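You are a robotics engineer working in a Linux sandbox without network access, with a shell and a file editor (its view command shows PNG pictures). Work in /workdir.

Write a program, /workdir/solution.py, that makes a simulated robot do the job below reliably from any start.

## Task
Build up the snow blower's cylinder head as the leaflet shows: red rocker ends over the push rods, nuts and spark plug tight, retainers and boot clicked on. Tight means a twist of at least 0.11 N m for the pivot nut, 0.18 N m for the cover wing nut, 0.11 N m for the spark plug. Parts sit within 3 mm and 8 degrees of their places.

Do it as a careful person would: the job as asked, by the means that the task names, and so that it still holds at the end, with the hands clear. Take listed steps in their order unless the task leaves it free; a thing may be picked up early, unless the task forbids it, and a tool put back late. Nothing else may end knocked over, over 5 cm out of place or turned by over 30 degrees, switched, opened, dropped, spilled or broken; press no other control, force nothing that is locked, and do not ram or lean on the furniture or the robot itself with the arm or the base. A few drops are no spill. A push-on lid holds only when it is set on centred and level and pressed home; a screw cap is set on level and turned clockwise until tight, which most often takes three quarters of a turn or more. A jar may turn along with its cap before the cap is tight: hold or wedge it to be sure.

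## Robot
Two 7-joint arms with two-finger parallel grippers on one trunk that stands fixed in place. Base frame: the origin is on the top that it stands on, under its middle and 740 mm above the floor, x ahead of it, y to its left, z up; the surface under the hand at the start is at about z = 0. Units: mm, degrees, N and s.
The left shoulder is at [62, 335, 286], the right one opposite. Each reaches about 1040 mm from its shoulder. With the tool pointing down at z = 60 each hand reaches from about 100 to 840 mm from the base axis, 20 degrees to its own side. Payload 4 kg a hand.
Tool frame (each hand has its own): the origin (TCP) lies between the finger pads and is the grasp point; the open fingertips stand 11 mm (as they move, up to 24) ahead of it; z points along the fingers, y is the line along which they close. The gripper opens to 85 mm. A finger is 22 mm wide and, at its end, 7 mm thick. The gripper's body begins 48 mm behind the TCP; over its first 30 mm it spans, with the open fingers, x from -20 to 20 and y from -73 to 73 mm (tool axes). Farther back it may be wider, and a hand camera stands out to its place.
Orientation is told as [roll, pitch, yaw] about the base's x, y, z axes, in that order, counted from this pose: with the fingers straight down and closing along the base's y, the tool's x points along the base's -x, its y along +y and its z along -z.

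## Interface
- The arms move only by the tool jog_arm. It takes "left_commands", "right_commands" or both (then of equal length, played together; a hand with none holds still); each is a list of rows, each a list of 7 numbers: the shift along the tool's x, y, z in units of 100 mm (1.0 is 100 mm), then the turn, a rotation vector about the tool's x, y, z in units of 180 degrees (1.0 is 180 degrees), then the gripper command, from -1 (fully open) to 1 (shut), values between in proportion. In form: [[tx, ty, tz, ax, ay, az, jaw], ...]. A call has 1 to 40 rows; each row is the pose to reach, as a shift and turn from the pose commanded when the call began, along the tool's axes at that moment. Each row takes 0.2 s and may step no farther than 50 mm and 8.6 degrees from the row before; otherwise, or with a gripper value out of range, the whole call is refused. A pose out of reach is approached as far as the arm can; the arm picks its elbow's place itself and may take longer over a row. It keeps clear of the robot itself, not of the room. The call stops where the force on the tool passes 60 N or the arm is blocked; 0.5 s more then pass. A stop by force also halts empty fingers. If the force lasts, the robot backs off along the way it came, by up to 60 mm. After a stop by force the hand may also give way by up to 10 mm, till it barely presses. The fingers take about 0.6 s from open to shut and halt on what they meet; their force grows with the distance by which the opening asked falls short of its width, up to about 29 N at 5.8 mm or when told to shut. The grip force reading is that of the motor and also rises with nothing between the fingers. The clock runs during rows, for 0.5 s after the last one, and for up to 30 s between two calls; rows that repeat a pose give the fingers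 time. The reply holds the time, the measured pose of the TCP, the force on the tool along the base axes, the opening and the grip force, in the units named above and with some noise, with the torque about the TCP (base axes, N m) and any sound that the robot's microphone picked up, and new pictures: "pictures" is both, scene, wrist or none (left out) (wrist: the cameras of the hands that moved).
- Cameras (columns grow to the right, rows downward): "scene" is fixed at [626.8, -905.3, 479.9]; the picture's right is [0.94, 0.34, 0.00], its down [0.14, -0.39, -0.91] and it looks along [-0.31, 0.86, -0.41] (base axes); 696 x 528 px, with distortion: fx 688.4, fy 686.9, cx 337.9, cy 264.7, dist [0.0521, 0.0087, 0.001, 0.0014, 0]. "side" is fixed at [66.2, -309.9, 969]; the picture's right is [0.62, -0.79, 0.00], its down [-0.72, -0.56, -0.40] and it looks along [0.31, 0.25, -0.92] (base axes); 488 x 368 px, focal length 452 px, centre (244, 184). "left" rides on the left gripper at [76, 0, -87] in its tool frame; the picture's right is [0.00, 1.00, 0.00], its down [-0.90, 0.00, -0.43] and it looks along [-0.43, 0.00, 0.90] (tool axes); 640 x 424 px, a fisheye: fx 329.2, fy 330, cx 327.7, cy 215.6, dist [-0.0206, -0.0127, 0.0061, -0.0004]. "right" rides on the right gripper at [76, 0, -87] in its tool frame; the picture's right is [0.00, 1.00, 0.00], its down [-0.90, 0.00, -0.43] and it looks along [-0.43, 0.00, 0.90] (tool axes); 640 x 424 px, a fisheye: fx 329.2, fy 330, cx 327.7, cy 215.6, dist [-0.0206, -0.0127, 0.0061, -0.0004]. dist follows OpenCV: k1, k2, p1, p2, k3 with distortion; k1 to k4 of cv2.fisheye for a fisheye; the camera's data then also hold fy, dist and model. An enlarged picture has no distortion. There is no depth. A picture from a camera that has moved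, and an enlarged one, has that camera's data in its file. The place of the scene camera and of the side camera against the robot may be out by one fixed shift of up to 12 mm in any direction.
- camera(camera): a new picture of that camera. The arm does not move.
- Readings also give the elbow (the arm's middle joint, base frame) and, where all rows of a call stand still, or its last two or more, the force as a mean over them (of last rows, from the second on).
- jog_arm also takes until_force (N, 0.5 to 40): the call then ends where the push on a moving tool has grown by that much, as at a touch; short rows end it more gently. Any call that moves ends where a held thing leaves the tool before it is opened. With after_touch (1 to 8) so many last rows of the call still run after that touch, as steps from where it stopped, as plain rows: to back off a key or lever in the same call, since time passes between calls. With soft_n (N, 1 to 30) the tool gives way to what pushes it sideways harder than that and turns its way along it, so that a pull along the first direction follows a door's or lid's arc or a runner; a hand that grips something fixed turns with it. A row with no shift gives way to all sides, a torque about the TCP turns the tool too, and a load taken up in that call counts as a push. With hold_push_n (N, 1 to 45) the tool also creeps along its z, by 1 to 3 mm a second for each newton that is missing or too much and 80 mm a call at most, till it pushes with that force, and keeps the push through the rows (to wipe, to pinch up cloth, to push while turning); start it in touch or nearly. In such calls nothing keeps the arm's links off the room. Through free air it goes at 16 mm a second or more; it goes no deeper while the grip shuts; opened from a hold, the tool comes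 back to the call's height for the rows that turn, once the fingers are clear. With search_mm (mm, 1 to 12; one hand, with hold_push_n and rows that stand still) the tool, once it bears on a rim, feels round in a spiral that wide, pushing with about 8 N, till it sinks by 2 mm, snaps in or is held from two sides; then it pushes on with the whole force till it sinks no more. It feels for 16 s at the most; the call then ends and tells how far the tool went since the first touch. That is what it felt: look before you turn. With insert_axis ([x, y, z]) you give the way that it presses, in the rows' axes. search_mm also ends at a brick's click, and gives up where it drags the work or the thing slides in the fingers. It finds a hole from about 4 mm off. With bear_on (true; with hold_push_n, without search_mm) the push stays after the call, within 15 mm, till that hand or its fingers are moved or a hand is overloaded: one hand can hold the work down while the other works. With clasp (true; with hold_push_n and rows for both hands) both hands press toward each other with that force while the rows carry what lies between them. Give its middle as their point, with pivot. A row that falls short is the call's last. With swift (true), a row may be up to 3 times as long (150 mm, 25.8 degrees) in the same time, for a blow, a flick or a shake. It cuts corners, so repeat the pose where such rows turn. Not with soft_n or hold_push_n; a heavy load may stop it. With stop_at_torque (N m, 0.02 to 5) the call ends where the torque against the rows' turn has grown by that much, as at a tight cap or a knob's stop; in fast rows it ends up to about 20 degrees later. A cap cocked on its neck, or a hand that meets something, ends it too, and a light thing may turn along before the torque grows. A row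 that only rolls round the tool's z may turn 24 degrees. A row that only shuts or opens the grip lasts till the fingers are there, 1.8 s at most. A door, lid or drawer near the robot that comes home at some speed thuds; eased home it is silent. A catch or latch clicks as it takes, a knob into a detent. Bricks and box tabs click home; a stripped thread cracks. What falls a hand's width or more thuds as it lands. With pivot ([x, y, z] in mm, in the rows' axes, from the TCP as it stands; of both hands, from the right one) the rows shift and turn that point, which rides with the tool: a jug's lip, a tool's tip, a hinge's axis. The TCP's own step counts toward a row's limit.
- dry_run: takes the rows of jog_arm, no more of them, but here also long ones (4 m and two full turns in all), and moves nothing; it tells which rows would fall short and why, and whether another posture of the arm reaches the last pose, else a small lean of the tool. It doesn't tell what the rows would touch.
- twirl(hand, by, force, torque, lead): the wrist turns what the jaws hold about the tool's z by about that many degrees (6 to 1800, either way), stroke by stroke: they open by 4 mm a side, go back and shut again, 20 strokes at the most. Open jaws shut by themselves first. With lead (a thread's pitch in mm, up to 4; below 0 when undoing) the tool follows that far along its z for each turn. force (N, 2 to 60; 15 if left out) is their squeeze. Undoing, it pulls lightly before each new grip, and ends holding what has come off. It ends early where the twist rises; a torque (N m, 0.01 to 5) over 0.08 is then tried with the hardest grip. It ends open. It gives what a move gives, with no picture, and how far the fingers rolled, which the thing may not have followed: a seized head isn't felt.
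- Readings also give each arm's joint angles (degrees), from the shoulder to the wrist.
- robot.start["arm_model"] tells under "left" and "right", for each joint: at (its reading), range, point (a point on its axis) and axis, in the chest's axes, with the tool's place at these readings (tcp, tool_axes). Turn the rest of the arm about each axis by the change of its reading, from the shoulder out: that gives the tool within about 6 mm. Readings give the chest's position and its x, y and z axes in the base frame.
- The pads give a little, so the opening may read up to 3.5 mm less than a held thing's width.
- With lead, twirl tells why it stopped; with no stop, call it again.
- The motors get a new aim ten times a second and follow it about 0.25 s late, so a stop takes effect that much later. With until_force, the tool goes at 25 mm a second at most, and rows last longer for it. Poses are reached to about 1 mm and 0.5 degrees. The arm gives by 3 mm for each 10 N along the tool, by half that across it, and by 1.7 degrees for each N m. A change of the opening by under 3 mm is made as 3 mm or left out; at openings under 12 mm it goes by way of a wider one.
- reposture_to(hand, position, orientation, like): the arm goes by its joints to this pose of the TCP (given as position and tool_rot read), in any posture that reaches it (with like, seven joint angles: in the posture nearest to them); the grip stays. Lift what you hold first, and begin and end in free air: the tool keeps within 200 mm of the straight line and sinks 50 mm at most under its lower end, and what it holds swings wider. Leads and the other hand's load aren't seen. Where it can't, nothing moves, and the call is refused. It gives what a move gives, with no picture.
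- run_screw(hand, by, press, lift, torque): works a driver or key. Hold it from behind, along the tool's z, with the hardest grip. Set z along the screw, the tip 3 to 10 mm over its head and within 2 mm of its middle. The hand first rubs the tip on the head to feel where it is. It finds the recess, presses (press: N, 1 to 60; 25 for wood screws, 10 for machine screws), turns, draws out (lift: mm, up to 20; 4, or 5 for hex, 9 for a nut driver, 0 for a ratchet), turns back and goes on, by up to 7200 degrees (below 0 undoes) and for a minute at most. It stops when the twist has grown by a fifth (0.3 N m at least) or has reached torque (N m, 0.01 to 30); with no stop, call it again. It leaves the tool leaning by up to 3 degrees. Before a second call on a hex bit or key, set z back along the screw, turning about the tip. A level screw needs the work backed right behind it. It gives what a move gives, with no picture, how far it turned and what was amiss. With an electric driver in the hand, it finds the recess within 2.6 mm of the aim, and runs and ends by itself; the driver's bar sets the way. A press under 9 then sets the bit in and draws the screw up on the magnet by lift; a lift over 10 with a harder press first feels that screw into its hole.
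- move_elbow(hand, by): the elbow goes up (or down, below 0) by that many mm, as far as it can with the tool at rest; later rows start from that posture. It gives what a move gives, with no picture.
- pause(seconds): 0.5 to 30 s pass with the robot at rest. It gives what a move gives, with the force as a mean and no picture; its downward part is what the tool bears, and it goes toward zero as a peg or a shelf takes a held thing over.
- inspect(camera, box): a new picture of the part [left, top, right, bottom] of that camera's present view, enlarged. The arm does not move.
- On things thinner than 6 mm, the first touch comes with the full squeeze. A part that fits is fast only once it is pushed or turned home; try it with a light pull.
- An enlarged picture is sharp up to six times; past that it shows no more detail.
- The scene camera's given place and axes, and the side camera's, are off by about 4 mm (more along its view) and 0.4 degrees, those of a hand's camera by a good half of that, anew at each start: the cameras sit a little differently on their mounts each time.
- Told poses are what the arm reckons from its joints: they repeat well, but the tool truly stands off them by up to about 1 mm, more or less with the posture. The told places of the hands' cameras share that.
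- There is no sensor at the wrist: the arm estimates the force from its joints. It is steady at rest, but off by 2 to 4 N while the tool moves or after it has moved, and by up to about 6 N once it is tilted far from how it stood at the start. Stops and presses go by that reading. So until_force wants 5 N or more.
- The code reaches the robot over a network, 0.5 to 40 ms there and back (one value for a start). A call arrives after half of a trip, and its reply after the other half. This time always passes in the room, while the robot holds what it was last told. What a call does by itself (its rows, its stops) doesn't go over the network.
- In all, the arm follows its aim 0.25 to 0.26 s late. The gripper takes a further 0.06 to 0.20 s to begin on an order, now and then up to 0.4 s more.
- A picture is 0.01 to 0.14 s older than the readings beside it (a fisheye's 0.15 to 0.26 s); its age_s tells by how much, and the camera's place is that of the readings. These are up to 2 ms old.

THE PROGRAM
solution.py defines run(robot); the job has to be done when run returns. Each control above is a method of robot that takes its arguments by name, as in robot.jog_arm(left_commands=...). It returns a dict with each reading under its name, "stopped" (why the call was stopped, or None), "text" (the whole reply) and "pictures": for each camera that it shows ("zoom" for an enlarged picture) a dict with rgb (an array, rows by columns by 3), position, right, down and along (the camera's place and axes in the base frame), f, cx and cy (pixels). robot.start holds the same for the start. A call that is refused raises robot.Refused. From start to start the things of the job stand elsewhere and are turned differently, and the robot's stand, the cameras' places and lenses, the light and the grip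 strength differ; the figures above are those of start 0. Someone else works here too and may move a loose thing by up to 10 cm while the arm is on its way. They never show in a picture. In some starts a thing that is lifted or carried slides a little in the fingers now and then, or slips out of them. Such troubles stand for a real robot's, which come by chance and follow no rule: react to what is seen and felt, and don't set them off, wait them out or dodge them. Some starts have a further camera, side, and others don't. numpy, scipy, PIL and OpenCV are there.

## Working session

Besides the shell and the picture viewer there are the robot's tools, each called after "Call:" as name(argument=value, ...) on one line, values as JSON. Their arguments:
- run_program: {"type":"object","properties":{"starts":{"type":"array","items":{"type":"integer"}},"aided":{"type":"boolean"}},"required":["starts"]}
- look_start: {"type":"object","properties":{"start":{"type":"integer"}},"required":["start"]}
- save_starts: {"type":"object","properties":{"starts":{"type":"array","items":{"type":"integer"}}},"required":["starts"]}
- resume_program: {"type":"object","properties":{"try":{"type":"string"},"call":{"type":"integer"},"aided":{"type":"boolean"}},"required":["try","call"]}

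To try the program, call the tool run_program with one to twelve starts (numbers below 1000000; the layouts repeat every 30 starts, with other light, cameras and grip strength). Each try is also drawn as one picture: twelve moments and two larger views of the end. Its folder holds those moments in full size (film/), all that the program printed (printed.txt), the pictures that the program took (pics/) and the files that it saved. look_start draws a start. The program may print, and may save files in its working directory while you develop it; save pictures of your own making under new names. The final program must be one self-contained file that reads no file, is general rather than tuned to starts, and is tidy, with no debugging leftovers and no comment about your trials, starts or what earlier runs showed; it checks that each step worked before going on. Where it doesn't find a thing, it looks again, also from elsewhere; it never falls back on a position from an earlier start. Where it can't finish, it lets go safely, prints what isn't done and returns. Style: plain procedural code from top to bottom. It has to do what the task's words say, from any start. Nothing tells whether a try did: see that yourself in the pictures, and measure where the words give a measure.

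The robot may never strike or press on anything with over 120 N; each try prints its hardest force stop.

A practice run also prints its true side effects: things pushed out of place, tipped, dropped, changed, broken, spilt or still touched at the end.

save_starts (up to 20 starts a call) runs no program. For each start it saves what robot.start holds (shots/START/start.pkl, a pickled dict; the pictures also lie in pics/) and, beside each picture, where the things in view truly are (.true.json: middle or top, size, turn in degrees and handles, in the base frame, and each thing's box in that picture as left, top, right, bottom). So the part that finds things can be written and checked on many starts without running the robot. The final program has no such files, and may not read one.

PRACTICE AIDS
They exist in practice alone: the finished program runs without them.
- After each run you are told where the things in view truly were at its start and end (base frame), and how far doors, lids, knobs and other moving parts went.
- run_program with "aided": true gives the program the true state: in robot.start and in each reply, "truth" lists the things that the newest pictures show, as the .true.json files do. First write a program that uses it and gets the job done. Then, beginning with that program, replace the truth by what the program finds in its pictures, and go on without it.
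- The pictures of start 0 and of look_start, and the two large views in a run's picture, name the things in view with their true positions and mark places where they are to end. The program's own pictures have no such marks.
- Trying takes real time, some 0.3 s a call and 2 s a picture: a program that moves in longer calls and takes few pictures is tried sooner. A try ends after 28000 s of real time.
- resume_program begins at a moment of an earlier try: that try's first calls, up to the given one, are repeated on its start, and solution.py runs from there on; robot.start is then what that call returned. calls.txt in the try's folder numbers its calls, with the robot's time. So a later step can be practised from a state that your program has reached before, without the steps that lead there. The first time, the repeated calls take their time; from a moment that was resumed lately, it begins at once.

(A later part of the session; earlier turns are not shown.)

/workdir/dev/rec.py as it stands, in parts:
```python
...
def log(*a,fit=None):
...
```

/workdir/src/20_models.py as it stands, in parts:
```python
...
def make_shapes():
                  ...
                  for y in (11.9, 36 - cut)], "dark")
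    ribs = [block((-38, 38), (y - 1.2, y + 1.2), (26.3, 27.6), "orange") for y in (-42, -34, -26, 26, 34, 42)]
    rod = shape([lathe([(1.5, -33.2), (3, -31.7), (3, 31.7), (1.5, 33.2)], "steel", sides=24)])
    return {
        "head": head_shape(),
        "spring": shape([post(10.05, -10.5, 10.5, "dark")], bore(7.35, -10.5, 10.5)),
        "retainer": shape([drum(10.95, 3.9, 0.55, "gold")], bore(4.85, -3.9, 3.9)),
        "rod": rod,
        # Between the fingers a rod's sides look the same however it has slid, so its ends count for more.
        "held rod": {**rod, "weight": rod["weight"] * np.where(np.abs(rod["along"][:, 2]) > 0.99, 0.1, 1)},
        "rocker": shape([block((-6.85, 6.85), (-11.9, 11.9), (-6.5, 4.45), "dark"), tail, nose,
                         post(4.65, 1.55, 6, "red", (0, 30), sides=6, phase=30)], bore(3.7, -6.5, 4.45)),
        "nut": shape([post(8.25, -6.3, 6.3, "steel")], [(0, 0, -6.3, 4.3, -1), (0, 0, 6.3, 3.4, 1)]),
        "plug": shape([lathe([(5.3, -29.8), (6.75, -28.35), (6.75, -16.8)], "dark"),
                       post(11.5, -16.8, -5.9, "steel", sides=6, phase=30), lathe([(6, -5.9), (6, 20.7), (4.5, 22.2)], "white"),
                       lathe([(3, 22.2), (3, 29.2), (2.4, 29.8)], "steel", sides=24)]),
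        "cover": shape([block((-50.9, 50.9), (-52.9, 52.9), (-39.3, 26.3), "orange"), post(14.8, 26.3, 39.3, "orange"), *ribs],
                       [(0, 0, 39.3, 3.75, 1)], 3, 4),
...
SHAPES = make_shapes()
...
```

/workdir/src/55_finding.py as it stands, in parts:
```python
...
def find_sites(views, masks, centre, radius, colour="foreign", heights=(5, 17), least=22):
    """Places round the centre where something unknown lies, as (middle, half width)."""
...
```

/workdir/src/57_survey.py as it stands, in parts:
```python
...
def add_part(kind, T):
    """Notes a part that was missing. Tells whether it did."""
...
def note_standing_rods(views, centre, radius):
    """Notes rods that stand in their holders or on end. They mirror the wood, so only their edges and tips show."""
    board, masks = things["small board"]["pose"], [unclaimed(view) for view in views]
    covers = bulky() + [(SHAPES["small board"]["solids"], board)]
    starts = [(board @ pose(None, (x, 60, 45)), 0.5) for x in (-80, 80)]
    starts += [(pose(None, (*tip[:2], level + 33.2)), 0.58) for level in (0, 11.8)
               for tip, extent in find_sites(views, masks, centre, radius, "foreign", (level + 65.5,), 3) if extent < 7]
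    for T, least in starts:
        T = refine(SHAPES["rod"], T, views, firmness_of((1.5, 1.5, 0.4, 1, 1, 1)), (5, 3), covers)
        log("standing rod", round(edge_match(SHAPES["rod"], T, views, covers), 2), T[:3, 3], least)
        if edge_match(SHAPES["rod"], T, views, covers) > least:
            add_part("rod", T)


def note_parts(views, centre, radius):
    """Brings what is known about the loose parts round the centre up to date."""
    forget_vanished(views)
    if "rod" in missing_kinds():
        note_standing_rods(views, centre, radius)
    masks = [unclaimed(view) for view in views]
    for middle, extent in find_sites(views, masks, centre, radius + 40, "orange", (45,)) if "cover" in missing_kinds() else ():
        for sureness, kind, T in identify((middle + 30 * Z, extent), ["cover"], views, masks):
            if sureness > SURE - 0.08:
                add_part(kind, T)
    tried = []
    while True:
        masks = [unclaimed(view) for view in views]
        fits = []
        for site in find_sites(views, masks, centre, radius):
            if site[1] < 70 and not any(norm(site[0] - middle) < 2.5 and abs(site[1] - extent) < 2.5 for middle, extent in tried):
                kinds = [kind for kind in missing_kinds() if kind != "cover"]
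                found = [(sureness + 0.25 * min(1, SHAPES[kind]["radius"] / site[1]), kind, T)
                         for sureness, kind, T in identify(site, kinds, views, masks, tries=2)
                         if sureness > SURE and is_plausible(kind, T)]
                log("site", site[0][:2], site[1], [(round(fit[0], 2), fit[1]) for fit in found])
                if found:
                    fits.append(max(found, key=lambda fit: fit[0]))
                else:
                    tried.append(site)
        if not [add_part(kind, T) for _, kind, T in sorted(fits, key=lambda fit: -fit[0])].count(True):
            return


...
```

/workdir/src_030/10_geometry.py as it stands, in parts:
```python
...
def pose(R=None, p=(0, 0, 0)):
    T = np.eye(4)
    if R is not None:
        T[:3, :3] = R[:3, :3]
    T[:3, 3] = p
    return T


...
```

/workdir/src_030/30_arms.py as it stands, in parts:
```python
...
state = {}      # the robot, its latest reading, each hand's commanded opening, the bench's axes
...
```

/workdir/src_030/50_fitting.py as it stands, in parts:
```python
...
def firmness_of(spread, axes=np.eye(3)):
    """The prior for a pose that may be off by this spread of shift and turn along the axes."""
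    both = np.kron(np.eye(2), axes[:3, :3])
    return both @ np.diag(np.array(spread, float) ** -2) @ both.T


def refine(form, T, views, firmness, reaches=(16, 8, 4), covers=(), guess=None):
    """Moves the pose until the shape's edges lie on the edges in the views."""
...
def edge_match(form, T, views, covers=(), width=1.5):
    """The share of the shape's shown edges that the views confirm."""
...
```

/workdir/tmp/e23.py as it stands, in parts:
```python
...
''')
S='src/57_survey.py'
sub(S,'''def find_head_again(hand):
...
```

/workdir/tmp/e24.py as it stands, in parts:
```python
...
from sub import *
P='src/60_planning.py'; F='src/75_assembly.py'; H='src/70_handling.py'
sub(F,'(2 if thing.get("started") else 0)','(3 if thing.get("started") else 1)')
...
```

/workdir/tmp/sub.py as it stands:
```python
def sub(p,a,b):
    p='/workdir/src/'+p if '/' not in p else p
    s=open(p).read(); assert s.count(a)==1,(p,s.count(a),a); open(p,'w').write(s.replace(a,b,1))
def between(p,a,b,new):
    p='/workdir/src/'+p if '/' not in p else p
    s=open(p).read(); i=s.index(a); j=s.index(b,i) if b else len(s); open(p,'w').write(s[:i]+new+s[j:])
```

```bash
cd /workdir; cat > tmp/e1.py <<'E'
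from sub import *
between('src/57_survey.py','    starts = [(board @ pose(None, (x, 60, 45)), 0.5)','def note_parts(views, centre, radius):','''    starts = [("rod", board @ pose(None, (x, 60, 45))) for x in (-80, 80)]
    for level in (0, 11.8) if "rod" in state["lost"] else ():
        tips = find_sites(views, masks, centre, radius, "foreign", (level + 65.5,), 3)
        starts += [("rod ends", pose(None, (*tip[:2], level + 33.2))) for tip, extent in tips if extent < 7]
    for form, T in starts:
        T = refine(SHAPES["rod"], T, views, firmness_of((1.5, 1.5, 0.4, 1, 1, 1)), (5, 3), covers)
        log("standing", form, round(edge_match(SHAPES[form], T, views, covers), 2), T[:3, 3])
        if edge_match(SHAPES[form], T, views, covers) > 0.5:
            add_part("rod", T)


''')
sub('src/70_handling.py','"held rod"','"rod ends"')
sub('src/20_models.py','''        # Between the fingers a rod's sides look the same however it has slid, so its ends count for more.
        "held rod":''','''        # A rod's sides go with any straight edge, so where it could be mistaken its ends count for more.
        "rod ends":''')
E
PYTHONPATH=tmp python3 tmp/e1.py; grep -n "=====STEP 10" runs/030_start160/log.txt; awk '/=====STEP 10/,/=====STEP 11/' runs/030_start160/log.txt | grep -vE "inspect ->|^alike|^ring" | cut -c1-330 | sed -E "s/\{'(left|right)_commands': ([0-9]+)/{\2/; s/ T \[[^]]*\]//" | head -120
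```

```text
1121:=====STEP 10 plug t 1434.8 real 3696
=====STEP 10 plug t 1434.8 real 3696
#728 jog_arm left {11} t 1438.0 p [361.3, -139.5, 113.7] r [-0.2, 13.9, 80.3] F [-3.6, 4.4, 2.2] g 22.1 0.0 q [45, 39, -10, 91, -5, 41, 51] 
#729 jog_arm left {1} t 1439.5 p [361.3, -139.5, 113.8] r [-0.2, 13.9, 80.3] F [-3.5, 4.4, 2.2] g 84.9 0.1 q [45, 39, -10, 91, -5, 41, 51] 
#731 jog_arm left {17} t 1444.0 p [344.2, -176.3, 120.1] r [0.0, -11.8, -20.2] F [-3.8, 3.4, 3.5] g 84.9 0.1 q [52, 43, -22, 83, 31, 51, 114] 
examine plug 1 0.84 (array([ 355.  , -180.56,    9.13]), array([-0.89, -0.43, -0.15]))
PLAN plug 1 ('left', 3, array([-0.13,  0.  , -0.99, 21.32, -0.  , -1.  , -0.  ,  0.01, -0.99,  0.  ,  0.13,  5.69]), 3.9, 4.0)
#733 jog_arm left {32} t 1477.8 p [346.3, -184.4, 74.5] r [0.2, 1.0, -154.3] F [-2.5, 5.4, 2.9] g 19.1 0.1 q [76, 52, 29, 74, -25, 60, -70] 
standoff 0.66 [-0.48 -0.19 -0.12 -0.16  0.13 -0.06]
#735 jog_arm left {3} t 1479.4 p [347.9, -184.3, 41.0] r [-0.2, 1.4, -154.3] F [-2.5, 4.5, 5.0] g 19.1 0.1 q [76, 55, 28, 74, -26, 57, -69] 
#736 jog_arm left {3, 'until_force': 9} t 1481.4 p [345.4, -184.7, 29.2] r [0.2, 0.9, -154.2] F [-2.7, 3.4, 2.9] g 19.1 0.1 q [76, 56, 29, 75, -28, 55, -68] 
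#737 jog_arm left {1} t 1482.7 p [345.5, -184.8, 29.5] r [0.2, 0.9, -154.2] F [-2.8, 3.3, 3.1] g 12.0 28.6 q [76, 56, 29, 75, -28, 55, -68] 
gap 12.0 12
#738 jog_arm left {2, 'until_force': 16} t 1483.9 p [347.0, -185.0, 41.3] r [-0.2, 1.3, -154.2] F [-1.9, 4.3, 5.3] g 12.0 29.0 q [76, 56, 30, 74, -27, 57, -69] 
#739 jog_arm left {4} t 1485.4 p [346.9, -183.7, 74.2] r [0.2, 0.9, -154.2] F [-3.5, 4.1, 2.4] g 12.0 28.9 q [76, 52, 30, 74, -26, 60, -69] 
#740 jog_arm left {24} t 1491.0 p [255.7, -252.8, 71.3] r [0.0, -7.6, 99.8] F [-3.9, 5.2, 1.9] g 12.0 29.5 q [75, 60, 9, 52, -7, 76, 12] 
in hand 0.53 [-0.05 -0.01  0.25  0.15 -0.31 -0.37]
#742 jog_arm left {3} t 1492.7 p [254.5, -253.0, 38.2] r [0.0, -7.6, 99.8] F [-2.5, 4.5, 2.6] g 12.0 28.7 q [75, 62, 9, 54, -7, 72, 12] 
#743 jog_arm left {4, 'until_force': 6} t 1494.2 p [256.8, -252.7, 31.7] r [0.3, -7.3, 100.3] F [-2.7, 5.1, 4.7] g 12.0 29.2 q [75, 62, 9, 54, -7, 71, 12] 
#744 jog_arm left {1} t 1495.3 p [256.7, -252.6, 30.7] r [0.3, -7.3, 100.3] F [-2.7, 6.5, 4.3] g 23.7 0.1 q [75, 62, 9, 55, -7, 71, 12] 
#745 jog_arm left {5} t 1496.9 p [256.6, -252.6, 80.8] r [0.3, -7.2, 100.3] F [-3.7, 3.2, 2.4] g 23.7 0.1 q [75, 59, 9, 53, -7, 76, 12] 
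#746 jog_arm left {3} t 1498.4 p [255.6, -247.1, 124.1] r [-0.2, 0.0, 99.8] F [-4.3, 3.0, 4.7] g 23.7 0.2 q [75, 50, 8, 64, -6, 67, 13] 
#747 jog_arm left {1} t 1499.9 p [255.6, -247.1, 123.8] r [-0.2, -0.1, 99.8] F [-4.3, 3.1, 4.6] g 85.1 0.1 q [75, 50, 8, 64, -6, 67, 13] 
#749 jog_arm left {18} t 1504.5 p [266.1, -252.2, 123.3] r [-0.2, -12.1, -139.9] F [-4.0, 6.2, 5.3] g 85.1 0.0 q [78, 51, 29, 68, -37, 68, -84] 
examine plug 1 0.84 (array([ 257.98, -259.92,   10.46]), array([-0.18,  0.98,  0.  ]))
PLAN plug 1 ('left', 2, array([ 0.68, -0.26, -0.68, 20.16, -0.18, -0.97,  0.18, -5.34, -0.71,  0.  , -0.71, 18.05]), np.float64(2.0), 4.0)
#751 jog_arm left {25} t 1519.2 p [174.5, -80.6, 298.5] r [7.7, 3.8, 178.8] F [-5.1, 5.3, 4.1] g 18.9 0.1 q [99, 11, 29, 97, -5, 64, -68] 
#752 jog_arm left {25} t 1524.8 p [197.6, -139.7, 288.9] r [19.3, 9.5, 179.8] F [-4.8, 6.7, 1.8] g 18.9 0.1 q [101, 13, 30, 101, -5, 47, -68] 
#753 jog_arm left {25} t 1530.5 p [220.3, -198.7, 278.3] r [30.2, 18.7, 176.5] F [-4.3, 3.5, 4.4] g 18.9 0.1 q [99, 16, 28, 107, -4, 25, -62] 
#754 jog_arm left {25} t 1536.3 p [249.7, -243.5, 244.9] r [-20.7, 42.9, 86.2] F [-3.5, 2.5, 3.0] g 18.9 0.1 q [92, 22, 21, 113, 27, 0, -17] 
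#755 jog_arm left {1} t 1537.1 p [249.7, -243.0, 245.8] r [-20.4, 43.4, 86.0] F [-2.9, 4.4, 4.1] g 18.9 0.1 q [90, 22, 20, 114, 27, -1, -17] 
reposture left [ 90.  22.  20. 114.  27.  -1. -17.] [ 75.  22.   0. 113. 100.   7. -87.]
#756 reposture_to left {'position': [249.7, -243.0, 245.8], 'like': [75.32980037676735, 21.613009764442964, 0.0, 112.98760639399313, 99.98969851801999, 7.237547178261572, -86.51189156719724], 'orientation': [-20.4, 43.4, 86.00000000000001]} t 1541.6 p [249.6, -242.9, 245.6] r [-20.4, 43.4, 86.1] F [-3.4, 4.4, 2.2] T [-0.19, -0.2
#757 jog_arm left {2} t 1542.7 p [249.6, -242.9, 245.5] r [-20.4, 43.4, 86.1] F [-3.4, 4.5, 2.3] g 18.9 0.2 q [72, 22, -4, 113, 99, 9, -85] 
SWING left [ 72.  22.  -4. 113.  99.   9. -85.] [  83.   27.   10.  116.  158.   10. -147.]
reposture left [ 72.  22.  -4. 113.  99.   9. -85.] [  83.   27.   10.  116.  158.   10. -147.]
#758 reposture_to left {'position': [249.37783081764334, -243.1661750935341, 200.0], 'like': [82.95825043745381, 26.766355408279306, 9.854763178957832, 116.15988109447923, 157.62274662535773, 9.558304556245817, -146.64195738919355], 'orientation': [-20.748979232518753, 43.06655604777177, 86.0045721127181]} t 1546.3 p [249.2, -24
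#759 jog_arm left {4} t 1547.8 p [249.4, -243.5, 75.6] r [-20.6, 43.2, 86.0] F [-4.5, 4.4, 2.1] g 18.9 0.1 q [67, 45, -12, 119, 156, 34, -140] 
standoff 0.63 [-0.33  0.89 -0.62 -0.18  0.07 -0.04]
#761 jog_arm left {3} t 1549.5 p [248.5, -243.0, 41.5] r [-20.8, 42.9, 86.3] F [-4.4, 4.0, 3.8] g 18.9 0.1 q [66, 50, -13, 119, 156, 39, -140] 
#762 jog_arm left {3, 'until_force': 9} t 1550.8 p [250.1, -241.9, 30.2] r [-20.6, 43.3, 86.0] F [-4.7, 3.8, 3.3] g 18.9 0.1 q [66, 52, -13, 119, 159, 40, -142] 
#763 jog_arm left {1} t 1552.1 p [250.2, -241.9, 30.5] r [-20.7, 43.3, 86.0] F [-4.4, 3.7, 3.7] g 12.0 29.1 q [66, 52, -13, 119, 159, 41, -142] 
gap 12.0 12
#764 jog_arm left {2, 'until_force': 16} t 1553.2 p [248.6, -242.3, 42.0] r [-20.9, 42.8, 85.8] F [-5.8, 4.3, 0.9] g 12.0 29.0 q [67, 50, -13, 119, 157, 38, -140] 
#765 jog_arm left {4} t 1554.7 p [248.5, -241.9, 75.3] r [-20.6, 43.2, 86.1] F [-4.8, 3.0, 2.1] g 12.0 29.2 q [66, 45, -13, 120, 155, 34, -138] 
#766 jog_arm left {12} t 1559.5 p [260.7, -270.6, 284.2] r [25.1, 39.7, 147.0] F [-4.7, 3.5, 0.8] g 12.0 29.3 q [106, 26, 47, 104, 116, -20, -153] 
reposture left [ 106.   26.   47.  104.  116.  -20. -153.] [ 73.  21.   0. 103.  15.  10. -44.]
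#767 reposture_to REFUSED it found no way there; nothing moved
#768 move_elbow left {'by': 300} t 1562.9 p [260.6, -270.6, 284.5] r [25.0, 39.7, 147.0] F [-5.7, 4.3, 2.3] g 12.0 28.6 q [101, 24, 40, 104, 123, -17, -159] ['left hand out of reach, approached as far as the arm can: row 1']
#769 jog_arm left {7} t 1565.3 p [272.5, -299.5, 284.7] r [41.7, 19.5, 175.6] F [-4.9, 2.9, 3.3] g 12.0 28.9 q [114, 43, 76, 98, 94, -48, -175] 
reposture left [ 114.   43.   76.   98.   94.  -48. -175.] [ 70.  25.   0.  97. -12.  13. -48.]
#770 reposture_to REFUSED it found no way there; nothing moved
#771 move_elbow left {'by': 300} t 1566.4 p [272.8, -299.2, 284.6] r [41.6, 19.5, 175.6] F [-5.1, 3.0, 3.3] g 12.0 28.8 q [114, 43, 76, 98, 94, -48, -175] ['left hand out of reach, approached as far as the arm can: row 1']
reposture left [ 114.   43.   76.   98.   94.  -48. -175.] [ 70.  25.   0.  97. -11.  13. -48.]
#772 reposture_to REFUSED it found no way there; nothing moved
#773 move_elbow left {'by': 300} t 1567.6 p [272.8, -299.2, 284.5] r [41.6, 19.5, 175.6] F [-5.0, 3.0, 3.3] g 12.0 29.0 q [114, 43, 76, 98, 94, -48, -175] ['left hand out of reach, approached as far as the arm can: row 1']
reposture left [ 114.   43.   76.   98.   94.  -48. -175.] [ 70.  25.   0.  97. -11.  13. -48.]
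#774 reposture_to REFUSED it found no way there; nothing moved
#775 move_elbow left {'by': 300} t 1568.8 p [272.8, -299.2, 284.5] r [41.6, 19.5, 175.6] F [-4.9, 3.0, 3.3] g 12.0 28.9 q [114, 43, 76, 98, 94, -48, -175] ['left hand out of reach, approached as far as the arm can: row 1']
#776 jog_arm left {2} t 1569.9 p [272.8, -299.2, 284.6] r [41.6, 19.5, 175.6] F [-5.0, 3.0, 3.3] g 12.0 28.7 q [114, 43, 76, 98, 94, -48, -175] 
SWING left [ 114.   43.   76.   98.   94.  -48. -175.] [ 57.  39.   7.  81. -59.  53. -83.]
reposture left [ 114.   43.   76.   98.   94.  -48. -175.] [  95.   41.   53.   92.   43.  -14. -144.]
#777 reposture_to REFUSED it found no way there; nothing moved
TROUBLE it found no way there; nothing moved
#778 jog_arm left {3} t 1571.5 p [272.8, -299.2, 284.5] r [41.6, 19.5, 175.6] F [-5.1, 3.0, 3.3] g 12.0 28.8 q [114, 43, 76, 98, 94, -48, -175] 
reposture left [ 114.   43.   76.   98.   94.  -48. -175.] [ 70.  25.   0.  97. -11.  13. -48.]
#779 reposture_to REFUSED it found no way there; nothing moved
#780 move_elbow left {'by': 300} t 1572.9 p [272.8, -299.2, 284.6] r [41.6, 19.5, 175.6] F [-5.1, 3.0, 3.3] g 12.0 28.8 q [114, 43, 76, 98, 94, -48, -175] ['left hand out of reach, approached as far as the arm can: row 1']
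reposture left [ 114.   43.   76.   98.   94.  -48. -175.] [ 70.  25.   0.  97. -11.  13. -48.]
#781 reposture_to REFUSED it found no way there; nothing moved
#782 move_elbow left {'by': 300} t 1574.0 p [272.8, -299.2, 284.5] r [41.6, 19.5, 175.6] F [-5.0, 3.0, 3.3] g 12.0 29.2 q [114, 43, 76, 98, 94, -48, -175] ['left hand out of reach, approached as far as the arm can: row 1']
reposture left [ 114.   43.   76.   98.   94.  -48. -175.] [ 70.  25.   0.  97. -11.  13. -48.]
#783 reposture_to REFUSED it found no way there; nothing moved
#784 move_elbow left {'by': 300} t 1575.2 p [272.8, -299.2, 284.6] r [41.6, 19.5, 175.6] F [-5.0, 3.0, 3.3] g 12.0 28.3 q [114, 43, 76, 98, 94, -48, -175] ['left hand out of reach, approached as far as the arm can: row 1']
reposture left [ 114.   43.   76.   98.   94.  -48. -175.] [ 70.  25.   0.  97. -11.  13. -48.]
#785 reposture_to REFUSED it found no way there; nothing moved
#786 move_elbow left {'by': 300} t 1576.4 p [272.8, -299.2, 284.6] r [41.6, 19.5, 175.6] F [-5.0, 3.0, 3.3] g 12.0 28.5 q [114, 43, 76, 98, 94, -48, -175] ['left hand out of reach, approached as far as the arm can: row 1']
#787 jog_arm left {13} t 1577.3 p [273.4, -298.9, 283.0] r [41.9, 18.9, 175.7] F [-4.7, 3.5, 3.1] g 12.0 28.7 q [114, 44, 77, 98, 93, -50, -175] ["left hand out of reach, approached as far as the arm can: row 1 (row 1: the arm would meet the robot's body; short by 7.0 mm and 3.0 degrees)"]
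#788 jog_arm left {2} t 1578.4 p [273.4, -298.9, 282.9] r [41.9, 18.9, 175.7] F [-4.6, 3.5, 3.1] g 12.0 29.0 q [114, 44, 77, 98, 93, -50, -175] 
SWING left [ 114.   44.   77.   98.   93.  -50. -175.] [ 62.  32.   4.  95. -64.  29.  24.]
reposture left [ 114.   44.   77.   98.   93.  -50. -175.] [  97.   40.   53.   97.   41.  -23. -109.]
#789 reposture_to left {'position': [422.33746772750123, -335.0264821258112, 341.8672673804122], 'like': [96.63767777632637, 39.58190123017394, 52.67308039424334, 97.23128971665035, 40.72225505182677, -23.36946766406236, -108.52461250664096], 'orientation': [60.69246755009359, 43.20414911671137, -167.90563303930983]} t 1583.2 p 
reposture left [  94.   38.   48.   97.   38.  -22. -103.] [ 79.  36.  28.  96. -12.   3. -42.]
#790 reposture_to left {'position': [466.9174026415979, -251.18728254670606, 241.1144403660307], 'like': [79.07535555265272, 35.56380246034787, 28.146160788486675, 96.0625794333007, -11.555489896346458, 2.761064671875282, -42.249225013281915], 'orientation': [33.991893708307074, 40.178369480793286, -176.54134669800854]} t 1587.1
reposture left [ 79.  36.  28.  96. -12.   2. -41.] [ 62.  32.   4.  95. -64.  29.  24.]
#791 reposture_to left {'position': [287.7118545762482, -296.24717535755957, 239.60886086104563], 'like': [61.51303332897909, 31.54570369052181, 3.619241182730005, 94.89386914995104, -63.8332348445197, 28.89159700781292, 24.02616248007715], 'orientation': [41.6, 19.499999999999996, 155.6]} t 1592.8 p [287.7, -296.0, 239.3] r [41
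#792 jog_arm left {5} t 1594.8 p [287.9, -296.9, 74.9] r [41.5, 19.5, 155.6] F [-4.1, 3.0, 4.3] g 12.0 28.7 q [57, 49, -4, 101, -110, 23, 78] 
in hand 0.59 [-0.81  0.24  1.1  -1.44  1.46  1.1 ]
#794 jog_arm left {3} t 1596.6 p [287.3, -295.8, 41.3] r [41.9, 19.4, 155.6] F [-6.2, 5.4, 1.3] g 12.0 29.6 q [58, 53, -1, 101, -118, 27, 85] 
#795 jog_arm left {4, 'until_force': 6} t 1598.0 p [288.4, -296.6, 34.8] r [41.5, 19.6, 155.6] F [-4.3, 3.0, 3.5] g 12.0 29.5 q [59, 54, 0, 101, -119, 27, 86] 
#796 jog_arm left {1} t 1599.3 p [288.3, -296.6, 34.7] r [41.5, 19.6, 155.6] F [-4.3, 3.0, 4.0] g 23.7 0.1 q [59, 54, 0, 101, -119, 27, 86] 
#797 jog_arm left {4} t 1600.8 p [287.9, -296.8, 84.9] r [41.5, 19.6, 155.6] F [-3.7, 4.9, 2.8] g 23.7 0.1 q [57, 48, -4, 101, -108, 22, 76] 
#798 jog_arm left {19} t 1605.6 p [308.9, 113.8, 326.0] r [-0.2, 0.0, 139.1] F [-3.7, 3.1, 3.6] g 23.7 0.1 q [69, 3, 30, 101, -1, 77, 2] 
#799 jog_arm left {16} t 1609.5 p [438.4, 2.7, 895.9] r [21.9, 89.9, 160.8] F [-2.8, 4.7, 4.8] g 23.7 0.0 q [74, -9, 23, 60, 17, 39, -10] 
#800 jog_arm right {16} t 1613.4 p [358.1, -469.1, 326.0] r [-0.1, 0.0, 155.2] F [-0.3, 0.0, -0.6] g 85.1 0.0 q [-27, 3, -1, 100, 0, 77, 0] 
#801 jog_arm right {9} t 1616.0 p [288.9, -325.7, 128.7] r [0.2, -12.3, 119.8] F [1.2, -0.1, -0.6] g 85.1 0.0 q [-19, 14, -8, 134, -11, 42, -41] 
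#803 jog_arm right {16} t 1620.3 p [294.0, -309.1, 127.5] r [0.2, -11.9, -140.0] F [-0.9, 0.7, 0.6] g 85.1 0.1 q [-8, 18, -25, 130, 17, 46, 10] 
examine plug 1 0.8 (array([ 282.24, -311.6 ,    9.11]), array([-0.57,  0.81, -0.16]))
PLAN plug 1 ('left', 2, array([-0.71,  0.  , -0.71, 19.44,  0.  ,  1.  ,  0.  , -0.07,  0.71,  0.  , -0.71, 16.63]), np.float64(2.4), 4.0)
#805 jog_arm right {12} t 1626.6 p [359.3, -468.6, 326.5] r [0.2, -0.2, 155.1] F [-0.2, -0.2, 0.2] g 85.1 0.1 q [-31, 4, -6, 99, 1, 77, 0] 
#806 jog_arm right {16} t 1630.6 p [409.8, -684.6, 896.6] r [-131.6, 89.6, 3.1] F [-3.0, 2.2, 1.1] g 85.1 0.1 q [-36, -8, 7, 60, 4, 38, -2] 
#807 jog_arm left {16} t 1634.5 p [308.0, 112.2, 325.8] r [0.3, 0.1, 139.1] F [-4.6, 4.6, 1.8] g 23.7 0.1 q [69, 3, 30, 101, -2, 77, 2] 
#808 jog_arm left {25} t 1644.2 p [289.0, -83.9, 287.0] r [-16.6, 20.1, 83.8] F [-2.7, 5.5, 4.0] g 23.7 0.1 q [82, 8, 21, 109, 0, 38, 32] 
#809 jog_arm left {24} t 1650.5 p [275.4, -264.3, 251.5] r [-20.8, -47.0, -27.5] F [-4.5, 3.4, 3.9] g 23.7 0.1 q [108, 29, 41, 110, 64, 0, 74] 
reposture left [108.  29.  41. 110.  64.  -0.  74.] [ 79.  25.   0. 109.  95.  18.  51.]
#810 reposture_to left {'position': [275.4, -264.3, 251.5], 'like': [78.87864602281026, 25.29443329158241, 0.0, 108.539805857733, 95.08388695575985, 18.28501827698721, 50.52704624220047], 'orientation': [-20.8, -46.99999999999999, -27.499999999999996]} t 1653.2 p [275.1, -264.1, 251.8] r [-20.7, -46.9, -27.2] F [-2.8, 4.0, 3.3] 
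#811 jog_arm left {10} t 1656.0 p [271.2, -295.6, 70.2] r [-0.2, -54.4, -55.3] F [-5.3, 3.4, 3.3] g 23.7 0.1 q [69, 53, -17, 110, 141, 46, 27] 
standoff 0.57 [0.58 0.34 0.18 0.26 0.08 0.07]
#813 jog_arm left {3} t 1657.5 p [271.4, -295.1, 37.8] r [-0.1, -54.2, -55.0] F [-3.0, 3.9, 3.2] g 23.7 0.1 q [69, 58, -17, 110, 143, 49, 25] 
#814 jog_arm left {3, 'until_force': 9} t 1658.9 p [272.2, -295.6, 26.3] r [0.6, -53.9, -55.6] F [-3.7, 4.8, 4.4] g 23.7 0.0 q [69, 59, -17, 109, 143, 50, 25] 
#815 jog_arm left {1} t 1660.1 p [272.1, -295.6, 26.4] r [0.6, -53.9, -55.6] F [-4.3, 5.8, 4.5] g 11.5 28.8 q [69, 59, -17, 109, 143, 50, 25] 
gap 11.5 12
#816 jog_arm left {2, 'until_force': 16} t 1661.3 p [271.5, -295.3, 37.7] r [-0.1, -54.0, -55.0] F [-4.6, 3.4, 2.0] g 11.5 28.7 q [69, 58, -17, 110, 143, 49, 25] 
#817 jog_arm left {4} t 1662.7 p [271.9, -295.3, 70.7] r [0.0, -54.1, -55.0] F [-2.7, 5.1, 3.4] g 11.5 28.8 q [69, 53, -17, 110, 140, 46, 28] 
#818 jog_arm left {25} t 1671.1 p [207.4, -148.9, 270.6] r [-22.7, 2.5, 41.0] F [-2.6, 2.3, 1.4] g 11.5 28.4 q [56, 17, -29, 100, 26, 46, 42] 
#819 jog_arm left {22} t 1676.2 p [237.1, -185.4, 183.4] r [4.1, 24.9, 50.6] F [-4.1, 4.0, 3.3] g 11.5 29.3 q [38, 40, -33, 86, -5, 53, 70] 
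reposture left [ 38.  40. -33.  86.  -5.  53.  70.] [ 57.  35.   0.  87. -30.  58.  89.]
#820 reposture_to left {'position': [237.1, -185.4, 183.4], 'like': [57.17895503192332, 35.32471312833042, 0.0, 86.55027599780186, -29.795240017470505, 58.073295679416454, 89.13172975790161], 'orientation': [4.100000000000002, 24.900000000000002, 50.599999999999994]} t 1678.5 p [236.9, -185.2, 183.9] r [4.1, 24.8, 50.6] F [-4.4,
#821 jog_arm left {6} t 1680.4 p [300.2, -302.9, 86.2] r [0.0, 45.0, 39.9] F [-5.7, 5.3, 4.3] g 11.5 28.4 q [46, 64, -11, 59, -40, 63, 110] 
in hand 0.55 [ 0.2   0.08 -0.01  0.17  0.81  0.23]
#823 jog_arm left {3} t 1682.1 p [299.1, -302.6, 51.7] r [0.0, 45.0, 39.9] F [-4.3, 4.5, 3.0] g 11.5 29.0 q [45, 67, -12, 60, -40, 61, 112] 
```

```bash
cd /workdir; awk '/^#823 /,/=====STEP 11/' runs/030_start160/log.txt | grep -vE "inspect ->|^alike|^ring" | sed -E "s/\{'(left|right)_commands': ([0-9]+)/{\2/; s/ T \[[^]]*\]//; s/\{'position[^}]*\}//" | cut -c1-400 | awk '/leant/{n++; if(n>8 && n%8) next} {print}' | head -90 | tail -72
```

```text
#841 jog_arm left {1} t 1726.7 p [284.1, -316.0, 54.3] r [-0.1, 0.3, 114.7] F [-2.9, 3.1, 5.5] g 12.0 28.5 q [74, 66, 11, 43, -11, 72, -1] 
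gap 12.0 12
#842 jog_arm left {3, 'until_force': 16} t 1727.9 p [283.6, -316.1, 67.1] r [0.3, -0.2, 114.7] F [-3.5, 3.6, 0.0] g 12.0 28.4 q [74, 65, 11, 41, -11, 75, -1] 
#843 jog_arm left {4} t 1729.5 p [284.4, -315.6, 99.2] r [-0.1, 0.2, 114.2] F [-3.0, 1.8, 0.7] g 12.0 27.9 q [74, 63, 11, 40, -10, 78, -1] 
#844 jog_arm left {10} t 1732.2 p [353.7, -16.9, 224.9] r [0.1, -0.2, 129.7] F [-2.5, 4.0, 2.1] g 12.0 29.0 q [62, 24, 19, 92, -8, 65, 9] 
head 0.62 [-0.39  0.49  0.    0.    0.    0.  ]
#846 jog_arm left {7} t 1735.9 p [353.6, -16.1, 123.7] r [-0.1, 0.1, 129.3] F [-2.9, 3.5, 3.3] g 12.0 28.9 q [60, 32, 16, 101, -11, 48, 11] 
in hand 0.54 [-0.27  0.05  0.22 -0.17  0.04 -0.87]
head 0.64 [ 0.01 -0.1   0.    0.    0.   -0.02]
line up 17.9 0.4
#849 jog_arm left {3} t 1738.9 p [353.8, -16.2, 114.1] r [-0.1, 0.1, 129.3] F [-5.2, 4.0, 2.3] g 12.0 28.9 q [60, 33, 16, 102, -11, 47, 11] 
#850 jog_arm left {7, 'until_force': 7} t 1741.0 p [353.1, -15.9, 103.7] r [-0.5, -0.2, 129.2] F [-4.2, 6.3, 4.8] g 12.0 29.0 q [61, 34, 17, 102, -12, 46, 12] ['stopped in row 7 (left hand): TOUCH']
landed -0.14
#851 jog_arm left {1} t 1742.1 p [353.1, -15.9, 103.6] r [-0.5, -0.2, 129.2] F [-4.3, 6.1, 4.4] g 23.7 0.0 q [61, 34, 17, 102, -12, 46, 12] 
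#852 jog_arm left {3} t 1743.4 p [353.1, -16.4, 138.5] r [-0.5, -0.1, 129.3] F [-4.4, 3.3, 2.5] g 23.7 0.1 q [62, 31, 17, 100, -11, 51, 11] 
head 0.62 [-0.01 -0.13  0.    0.    0.    0.02]
on seat plug 1 0.51 [-0.3  -0.04  5.77] 0.2 -45
range 148 -148
#855 jog_arm left {17} t 1749.5 p [353.3, -16.2, 185.1] r [-0.2, 0.2, -126.3] F [-3.9, 5.4, 2.1] g 19.6 0.0 q [79, 31, 45, 97, -24, 62, -81] 
reposture left [ 79.  31.  45.  97. -24.  62. -81.] [  50.   27.    0.   96.    0.   58. -104.]
#856 reposture_to left  t 1752.3 p [353.1, -16.3, 185.1] r [-0.4, 0.1, -126.1] F [-3.1, 3.8, 3.4] g 19.6 0.0 q [50, 27, 0, 95, 0, 58, -103] 
#857 jog_arm left {10} t 1755.0 p [353.6, -15.9, 138.3] r [0.3, 0.0, -82.1] F [-5.8, 3.5, 3.2] g 19.6 0.0 q [57, 30, 11, 100, -7, 50, -141] 
#858 jog_arm left {2} t 1756.1 p [353.7, -15.9, 114.8] r [0.1, -0.1, -81.7] F [-3.2, 1.1, 3.3] g 19.6 0.0 q [57, 32, 11, 102, -8, 47, -141] 
#859 jog_arm left {4, 'until_force': 9} t 1757.6 p [353.7, -16.3, 102.2] r [-0.4, 0.0, -81.6] F [-3.3, 3.6, 3.9] g 19.6 0.1 q [56, 34, 10, 102, -9, 45, -140] 
#860 jog_arm left {3} t 1758.8 p [353.5, -16.3, 102.1] r [-0.4, 0.0, -81.1] F [-4.2, 3.2, 3.3] g 19.6 0.1 q [56, 34, 10, 102, -9, 45, -140] 
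#861 jog_arm left {25} t 1763.9 p [353.9, -17.6, 101.9] r [-0.9, -0.1, 87.5] F [-0.5, 4.6, 3.3] g 11.5 28.9 q [24, 41, -40, 101, 34, 51, 12] ['the left upper arm leant on something, up to 70 N', 'stopped in row 19 (left hand): the arm was blocked (upper arm on something outside); the commanded pose is now the measured one']
#862 jog_arm left {1} t 1764.9 p [354.1, -17.5, 101.6] r [-0.7, 0.0, 87.4] F [-2.5, 3.8, 2.9] g 19.6 0.1 q [25, 41, -40, 101, 34, 50, 13] ['the left upper arm leant on something, up to 14 N']
stroke 148 270 189 11.5 -0.03
head 0.6 [ 0.56 -0.5   0.    0.    0.   -0.65]
on seat plug 1 0.56 [0.03 0.21 4.73] 0.1 124
range 148 -148
#865 jog_arm left {18} t 1770.7 p [353.5, -17.6, 101.5] r [0.8, -0.2, -82.7] F [-1.4, 4.5, 3.0] g 19.6 0.1 q [58, 34, 12, 103, -8, 44, -140] 
#866 jog_arm left {2} t 1771.8 p [355.2, -17.4, 102.8] r [0.1, 0.2, -81.4] F [-3.8, 2.2, 3.8] g 19.6 0.1 q [58, 34, 12, 102, -9, 46, -140] 
#867 jog_arm left {25} t 1777.0 p [354.0, -17.3, 102.0] r [-0.9, -0.3, 82.7] F [-4.0, 6.7, 12.5] g 12.0 29.6 q [24, 41, -40, 101, 34, 51, 17] ['the left upper arm leant on something, up to 86 N', 'stopped in row 19 (left hand): the arm was blocked (upper arm on something outside); the commanded pose is now the measured one']
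#868 jog_arm left {1} t 1778.6 p [353.6, -17.7, 102.4] r [-1.0, -0.4, 82.5] F [-3.4, 4.2, 1.9] g 19.6 0.1 q [24, 41, -41, 101, 35, 51, 17] ['the left upper arm leant on something, up to 28 N']
stroke 148 270 194 12.0 0.0
head 0.61 [0.06 0.53 0.   0.   0.   0.17]
on seat plug 1 0.6 [0.03 0.13 3.98] 0.1 -72
range 148 -148
#871 jog_arm left {19} t 1784.6 p [353.8, -17.5, 102.0] r [1.0, 0.1, -83.1] F [-3.6, 3.2, 2.7] g 19.6 0.2 q [59, 34, 13, 102, -9, 44, -139] ['the left upper arm leant on something, up to 5 N']
#872 jog_arm left {2} t 1785.7 p [354.5, -16.6, 102.2] r [-0.1, -0.2, -81.9] F [-1.3, 3.6, 4.1] g 19.6 0.0 q [58, 34, 12, 102, -10, 45, -138] 
#873 jog_arm left {25} t 1790.6 p [353.1, -17.0, 102.0] r [-0.8, -0.3, 82.3] F [-2.9, 6.0, 4.2] g 12.0 28.4 q [24, 41, -40, 101, 34, 51, 18] ['the left upper arm leant on something, up to 51 N', 'stopped in row 19 (left hand): the arm was blocked (upper arm on something outside); the commanded pose is now the measured one']
#874 jog_arm left {1} t 1791.7 p [352.7, -17.7, 102.7] r [-0.6, -0.3, 82.2] F [-1.9, 4.2, 2.8] g 19.6 0.0 q [24, 41, -40, 101, 34, 51, 18] ['the left upper arm leant on something, up to 25 N']
stroke 148 270 195 12.0 0.0
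head 0.61 [-0.51 -0.07  0.    0.    0.    0.32]
on seat plug 1 0.62 [-0.02  0.14  3.36] 0.2 93
range 148 -148
#877 jog_arm left {19} t 1797.7 p [353.0, -16.4, 102.1] r [0.7, 0.1, -82.9] F [-3.4, 3.9, 1.7] g 19.6 0.0 q [59, 34, 13, 103, -10, 44, -138] ['the left upper arm leant on something, up to 7 N']
stroke 148 270 202 12.0 -0.09
head 0.6 [ 0.08 -1.51  0.    0.    0.   -0.67]
on seat plug 1 0.62 [0.05 0.17 2.37] 0.2 -112
range 148 -148
#883 jog_arm left {2} t 1811.8 p [354.3, -18.3, 101.5] r [0.1, -0.1, -81.8] F [-4.7, 3.3, 2.8] g 19.6 0.1 q [60, 34, 15, 102, -12, 45, -137] 
stroke 148 270 207 12.0 -0.08
head 0.59 [0.56 0.39 0.   0.   0.   0.05]
on seat plug 1 0.63 [-0.04  0.19  1.8 ] 0.1 38
range 148 -148
#888 jog_arm left {20} t 1824.2 p [353.9, -19.1, 101.6] r [1.2, 0.0, -83.5] F [-2.3, 4.3, 4.2] g 19.6 0.1 q [61, 34, 16, 102, -11, 44, -137] 
#889 jog_arm left {2} t 1826.2 p [354.6, -17.1, 103.0] r [0.1, 0.1, -81.6] F [-3.2, 3.1, 3.5] g 19.6 0.0 q [60, 34, 16, 102, -12, 46, -137] 
stroke 148 270 210 12.0 0.04
head 0.6 [0.02 0.42 0.   0.   0.   0.23]
on seat plug 1 0.64 [0.01 0.14 1.05] 0.1 -172
range 148 -148
#894 jog_arm left {20} t 1838.8 p [353.2, -18.9, 102.6] r [1.1, 0.1, -83.0] F [-2.0, 2.9, 3.5] g 19.6 0.1 q [62, 34, 17, 102, -12, 45, -136] ['the left upper arm leant on something, up to 6 N']
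#895 jog_arm left {2} t 1839.8 p [354.6, -16.5, 102.3] r [-0.1, -0.1, -82.2] F [-4.9, 2.9, 2.9] g 19.6 0.0 q [60, 34, 16, 102, -13, 46, -135] 
stroke 148 270 214 12.0 0.01
head 0.59 [-0.11 -0.2   0.    0.    0.   -0.08]
on seat plug 1 0.62 [-0.12  0.03  0.31] 0.3 -26
range 148 -148 92.74857376619792
TROUBLE the left hand was stopped on its way
#902 jog_arm left {3} t 1852.4 p [351.2, -18.7, 123.1] r [-0.8, -0.6, 61.8] F [-3.8, 5.3, 3.9] g 19.6 0.1 q [24, 39, -42, 100, 33, 54, 39] 
#903 jog_arm left {4} t 1854.0 p [351.2, -18.6, 185.5] r [-0.9, -0.6, 61.8] F [-4.3, 2.6, 2.4] g 19.6 0.1 q [21, 34, -46, 95, 28, 62, 43] 
```

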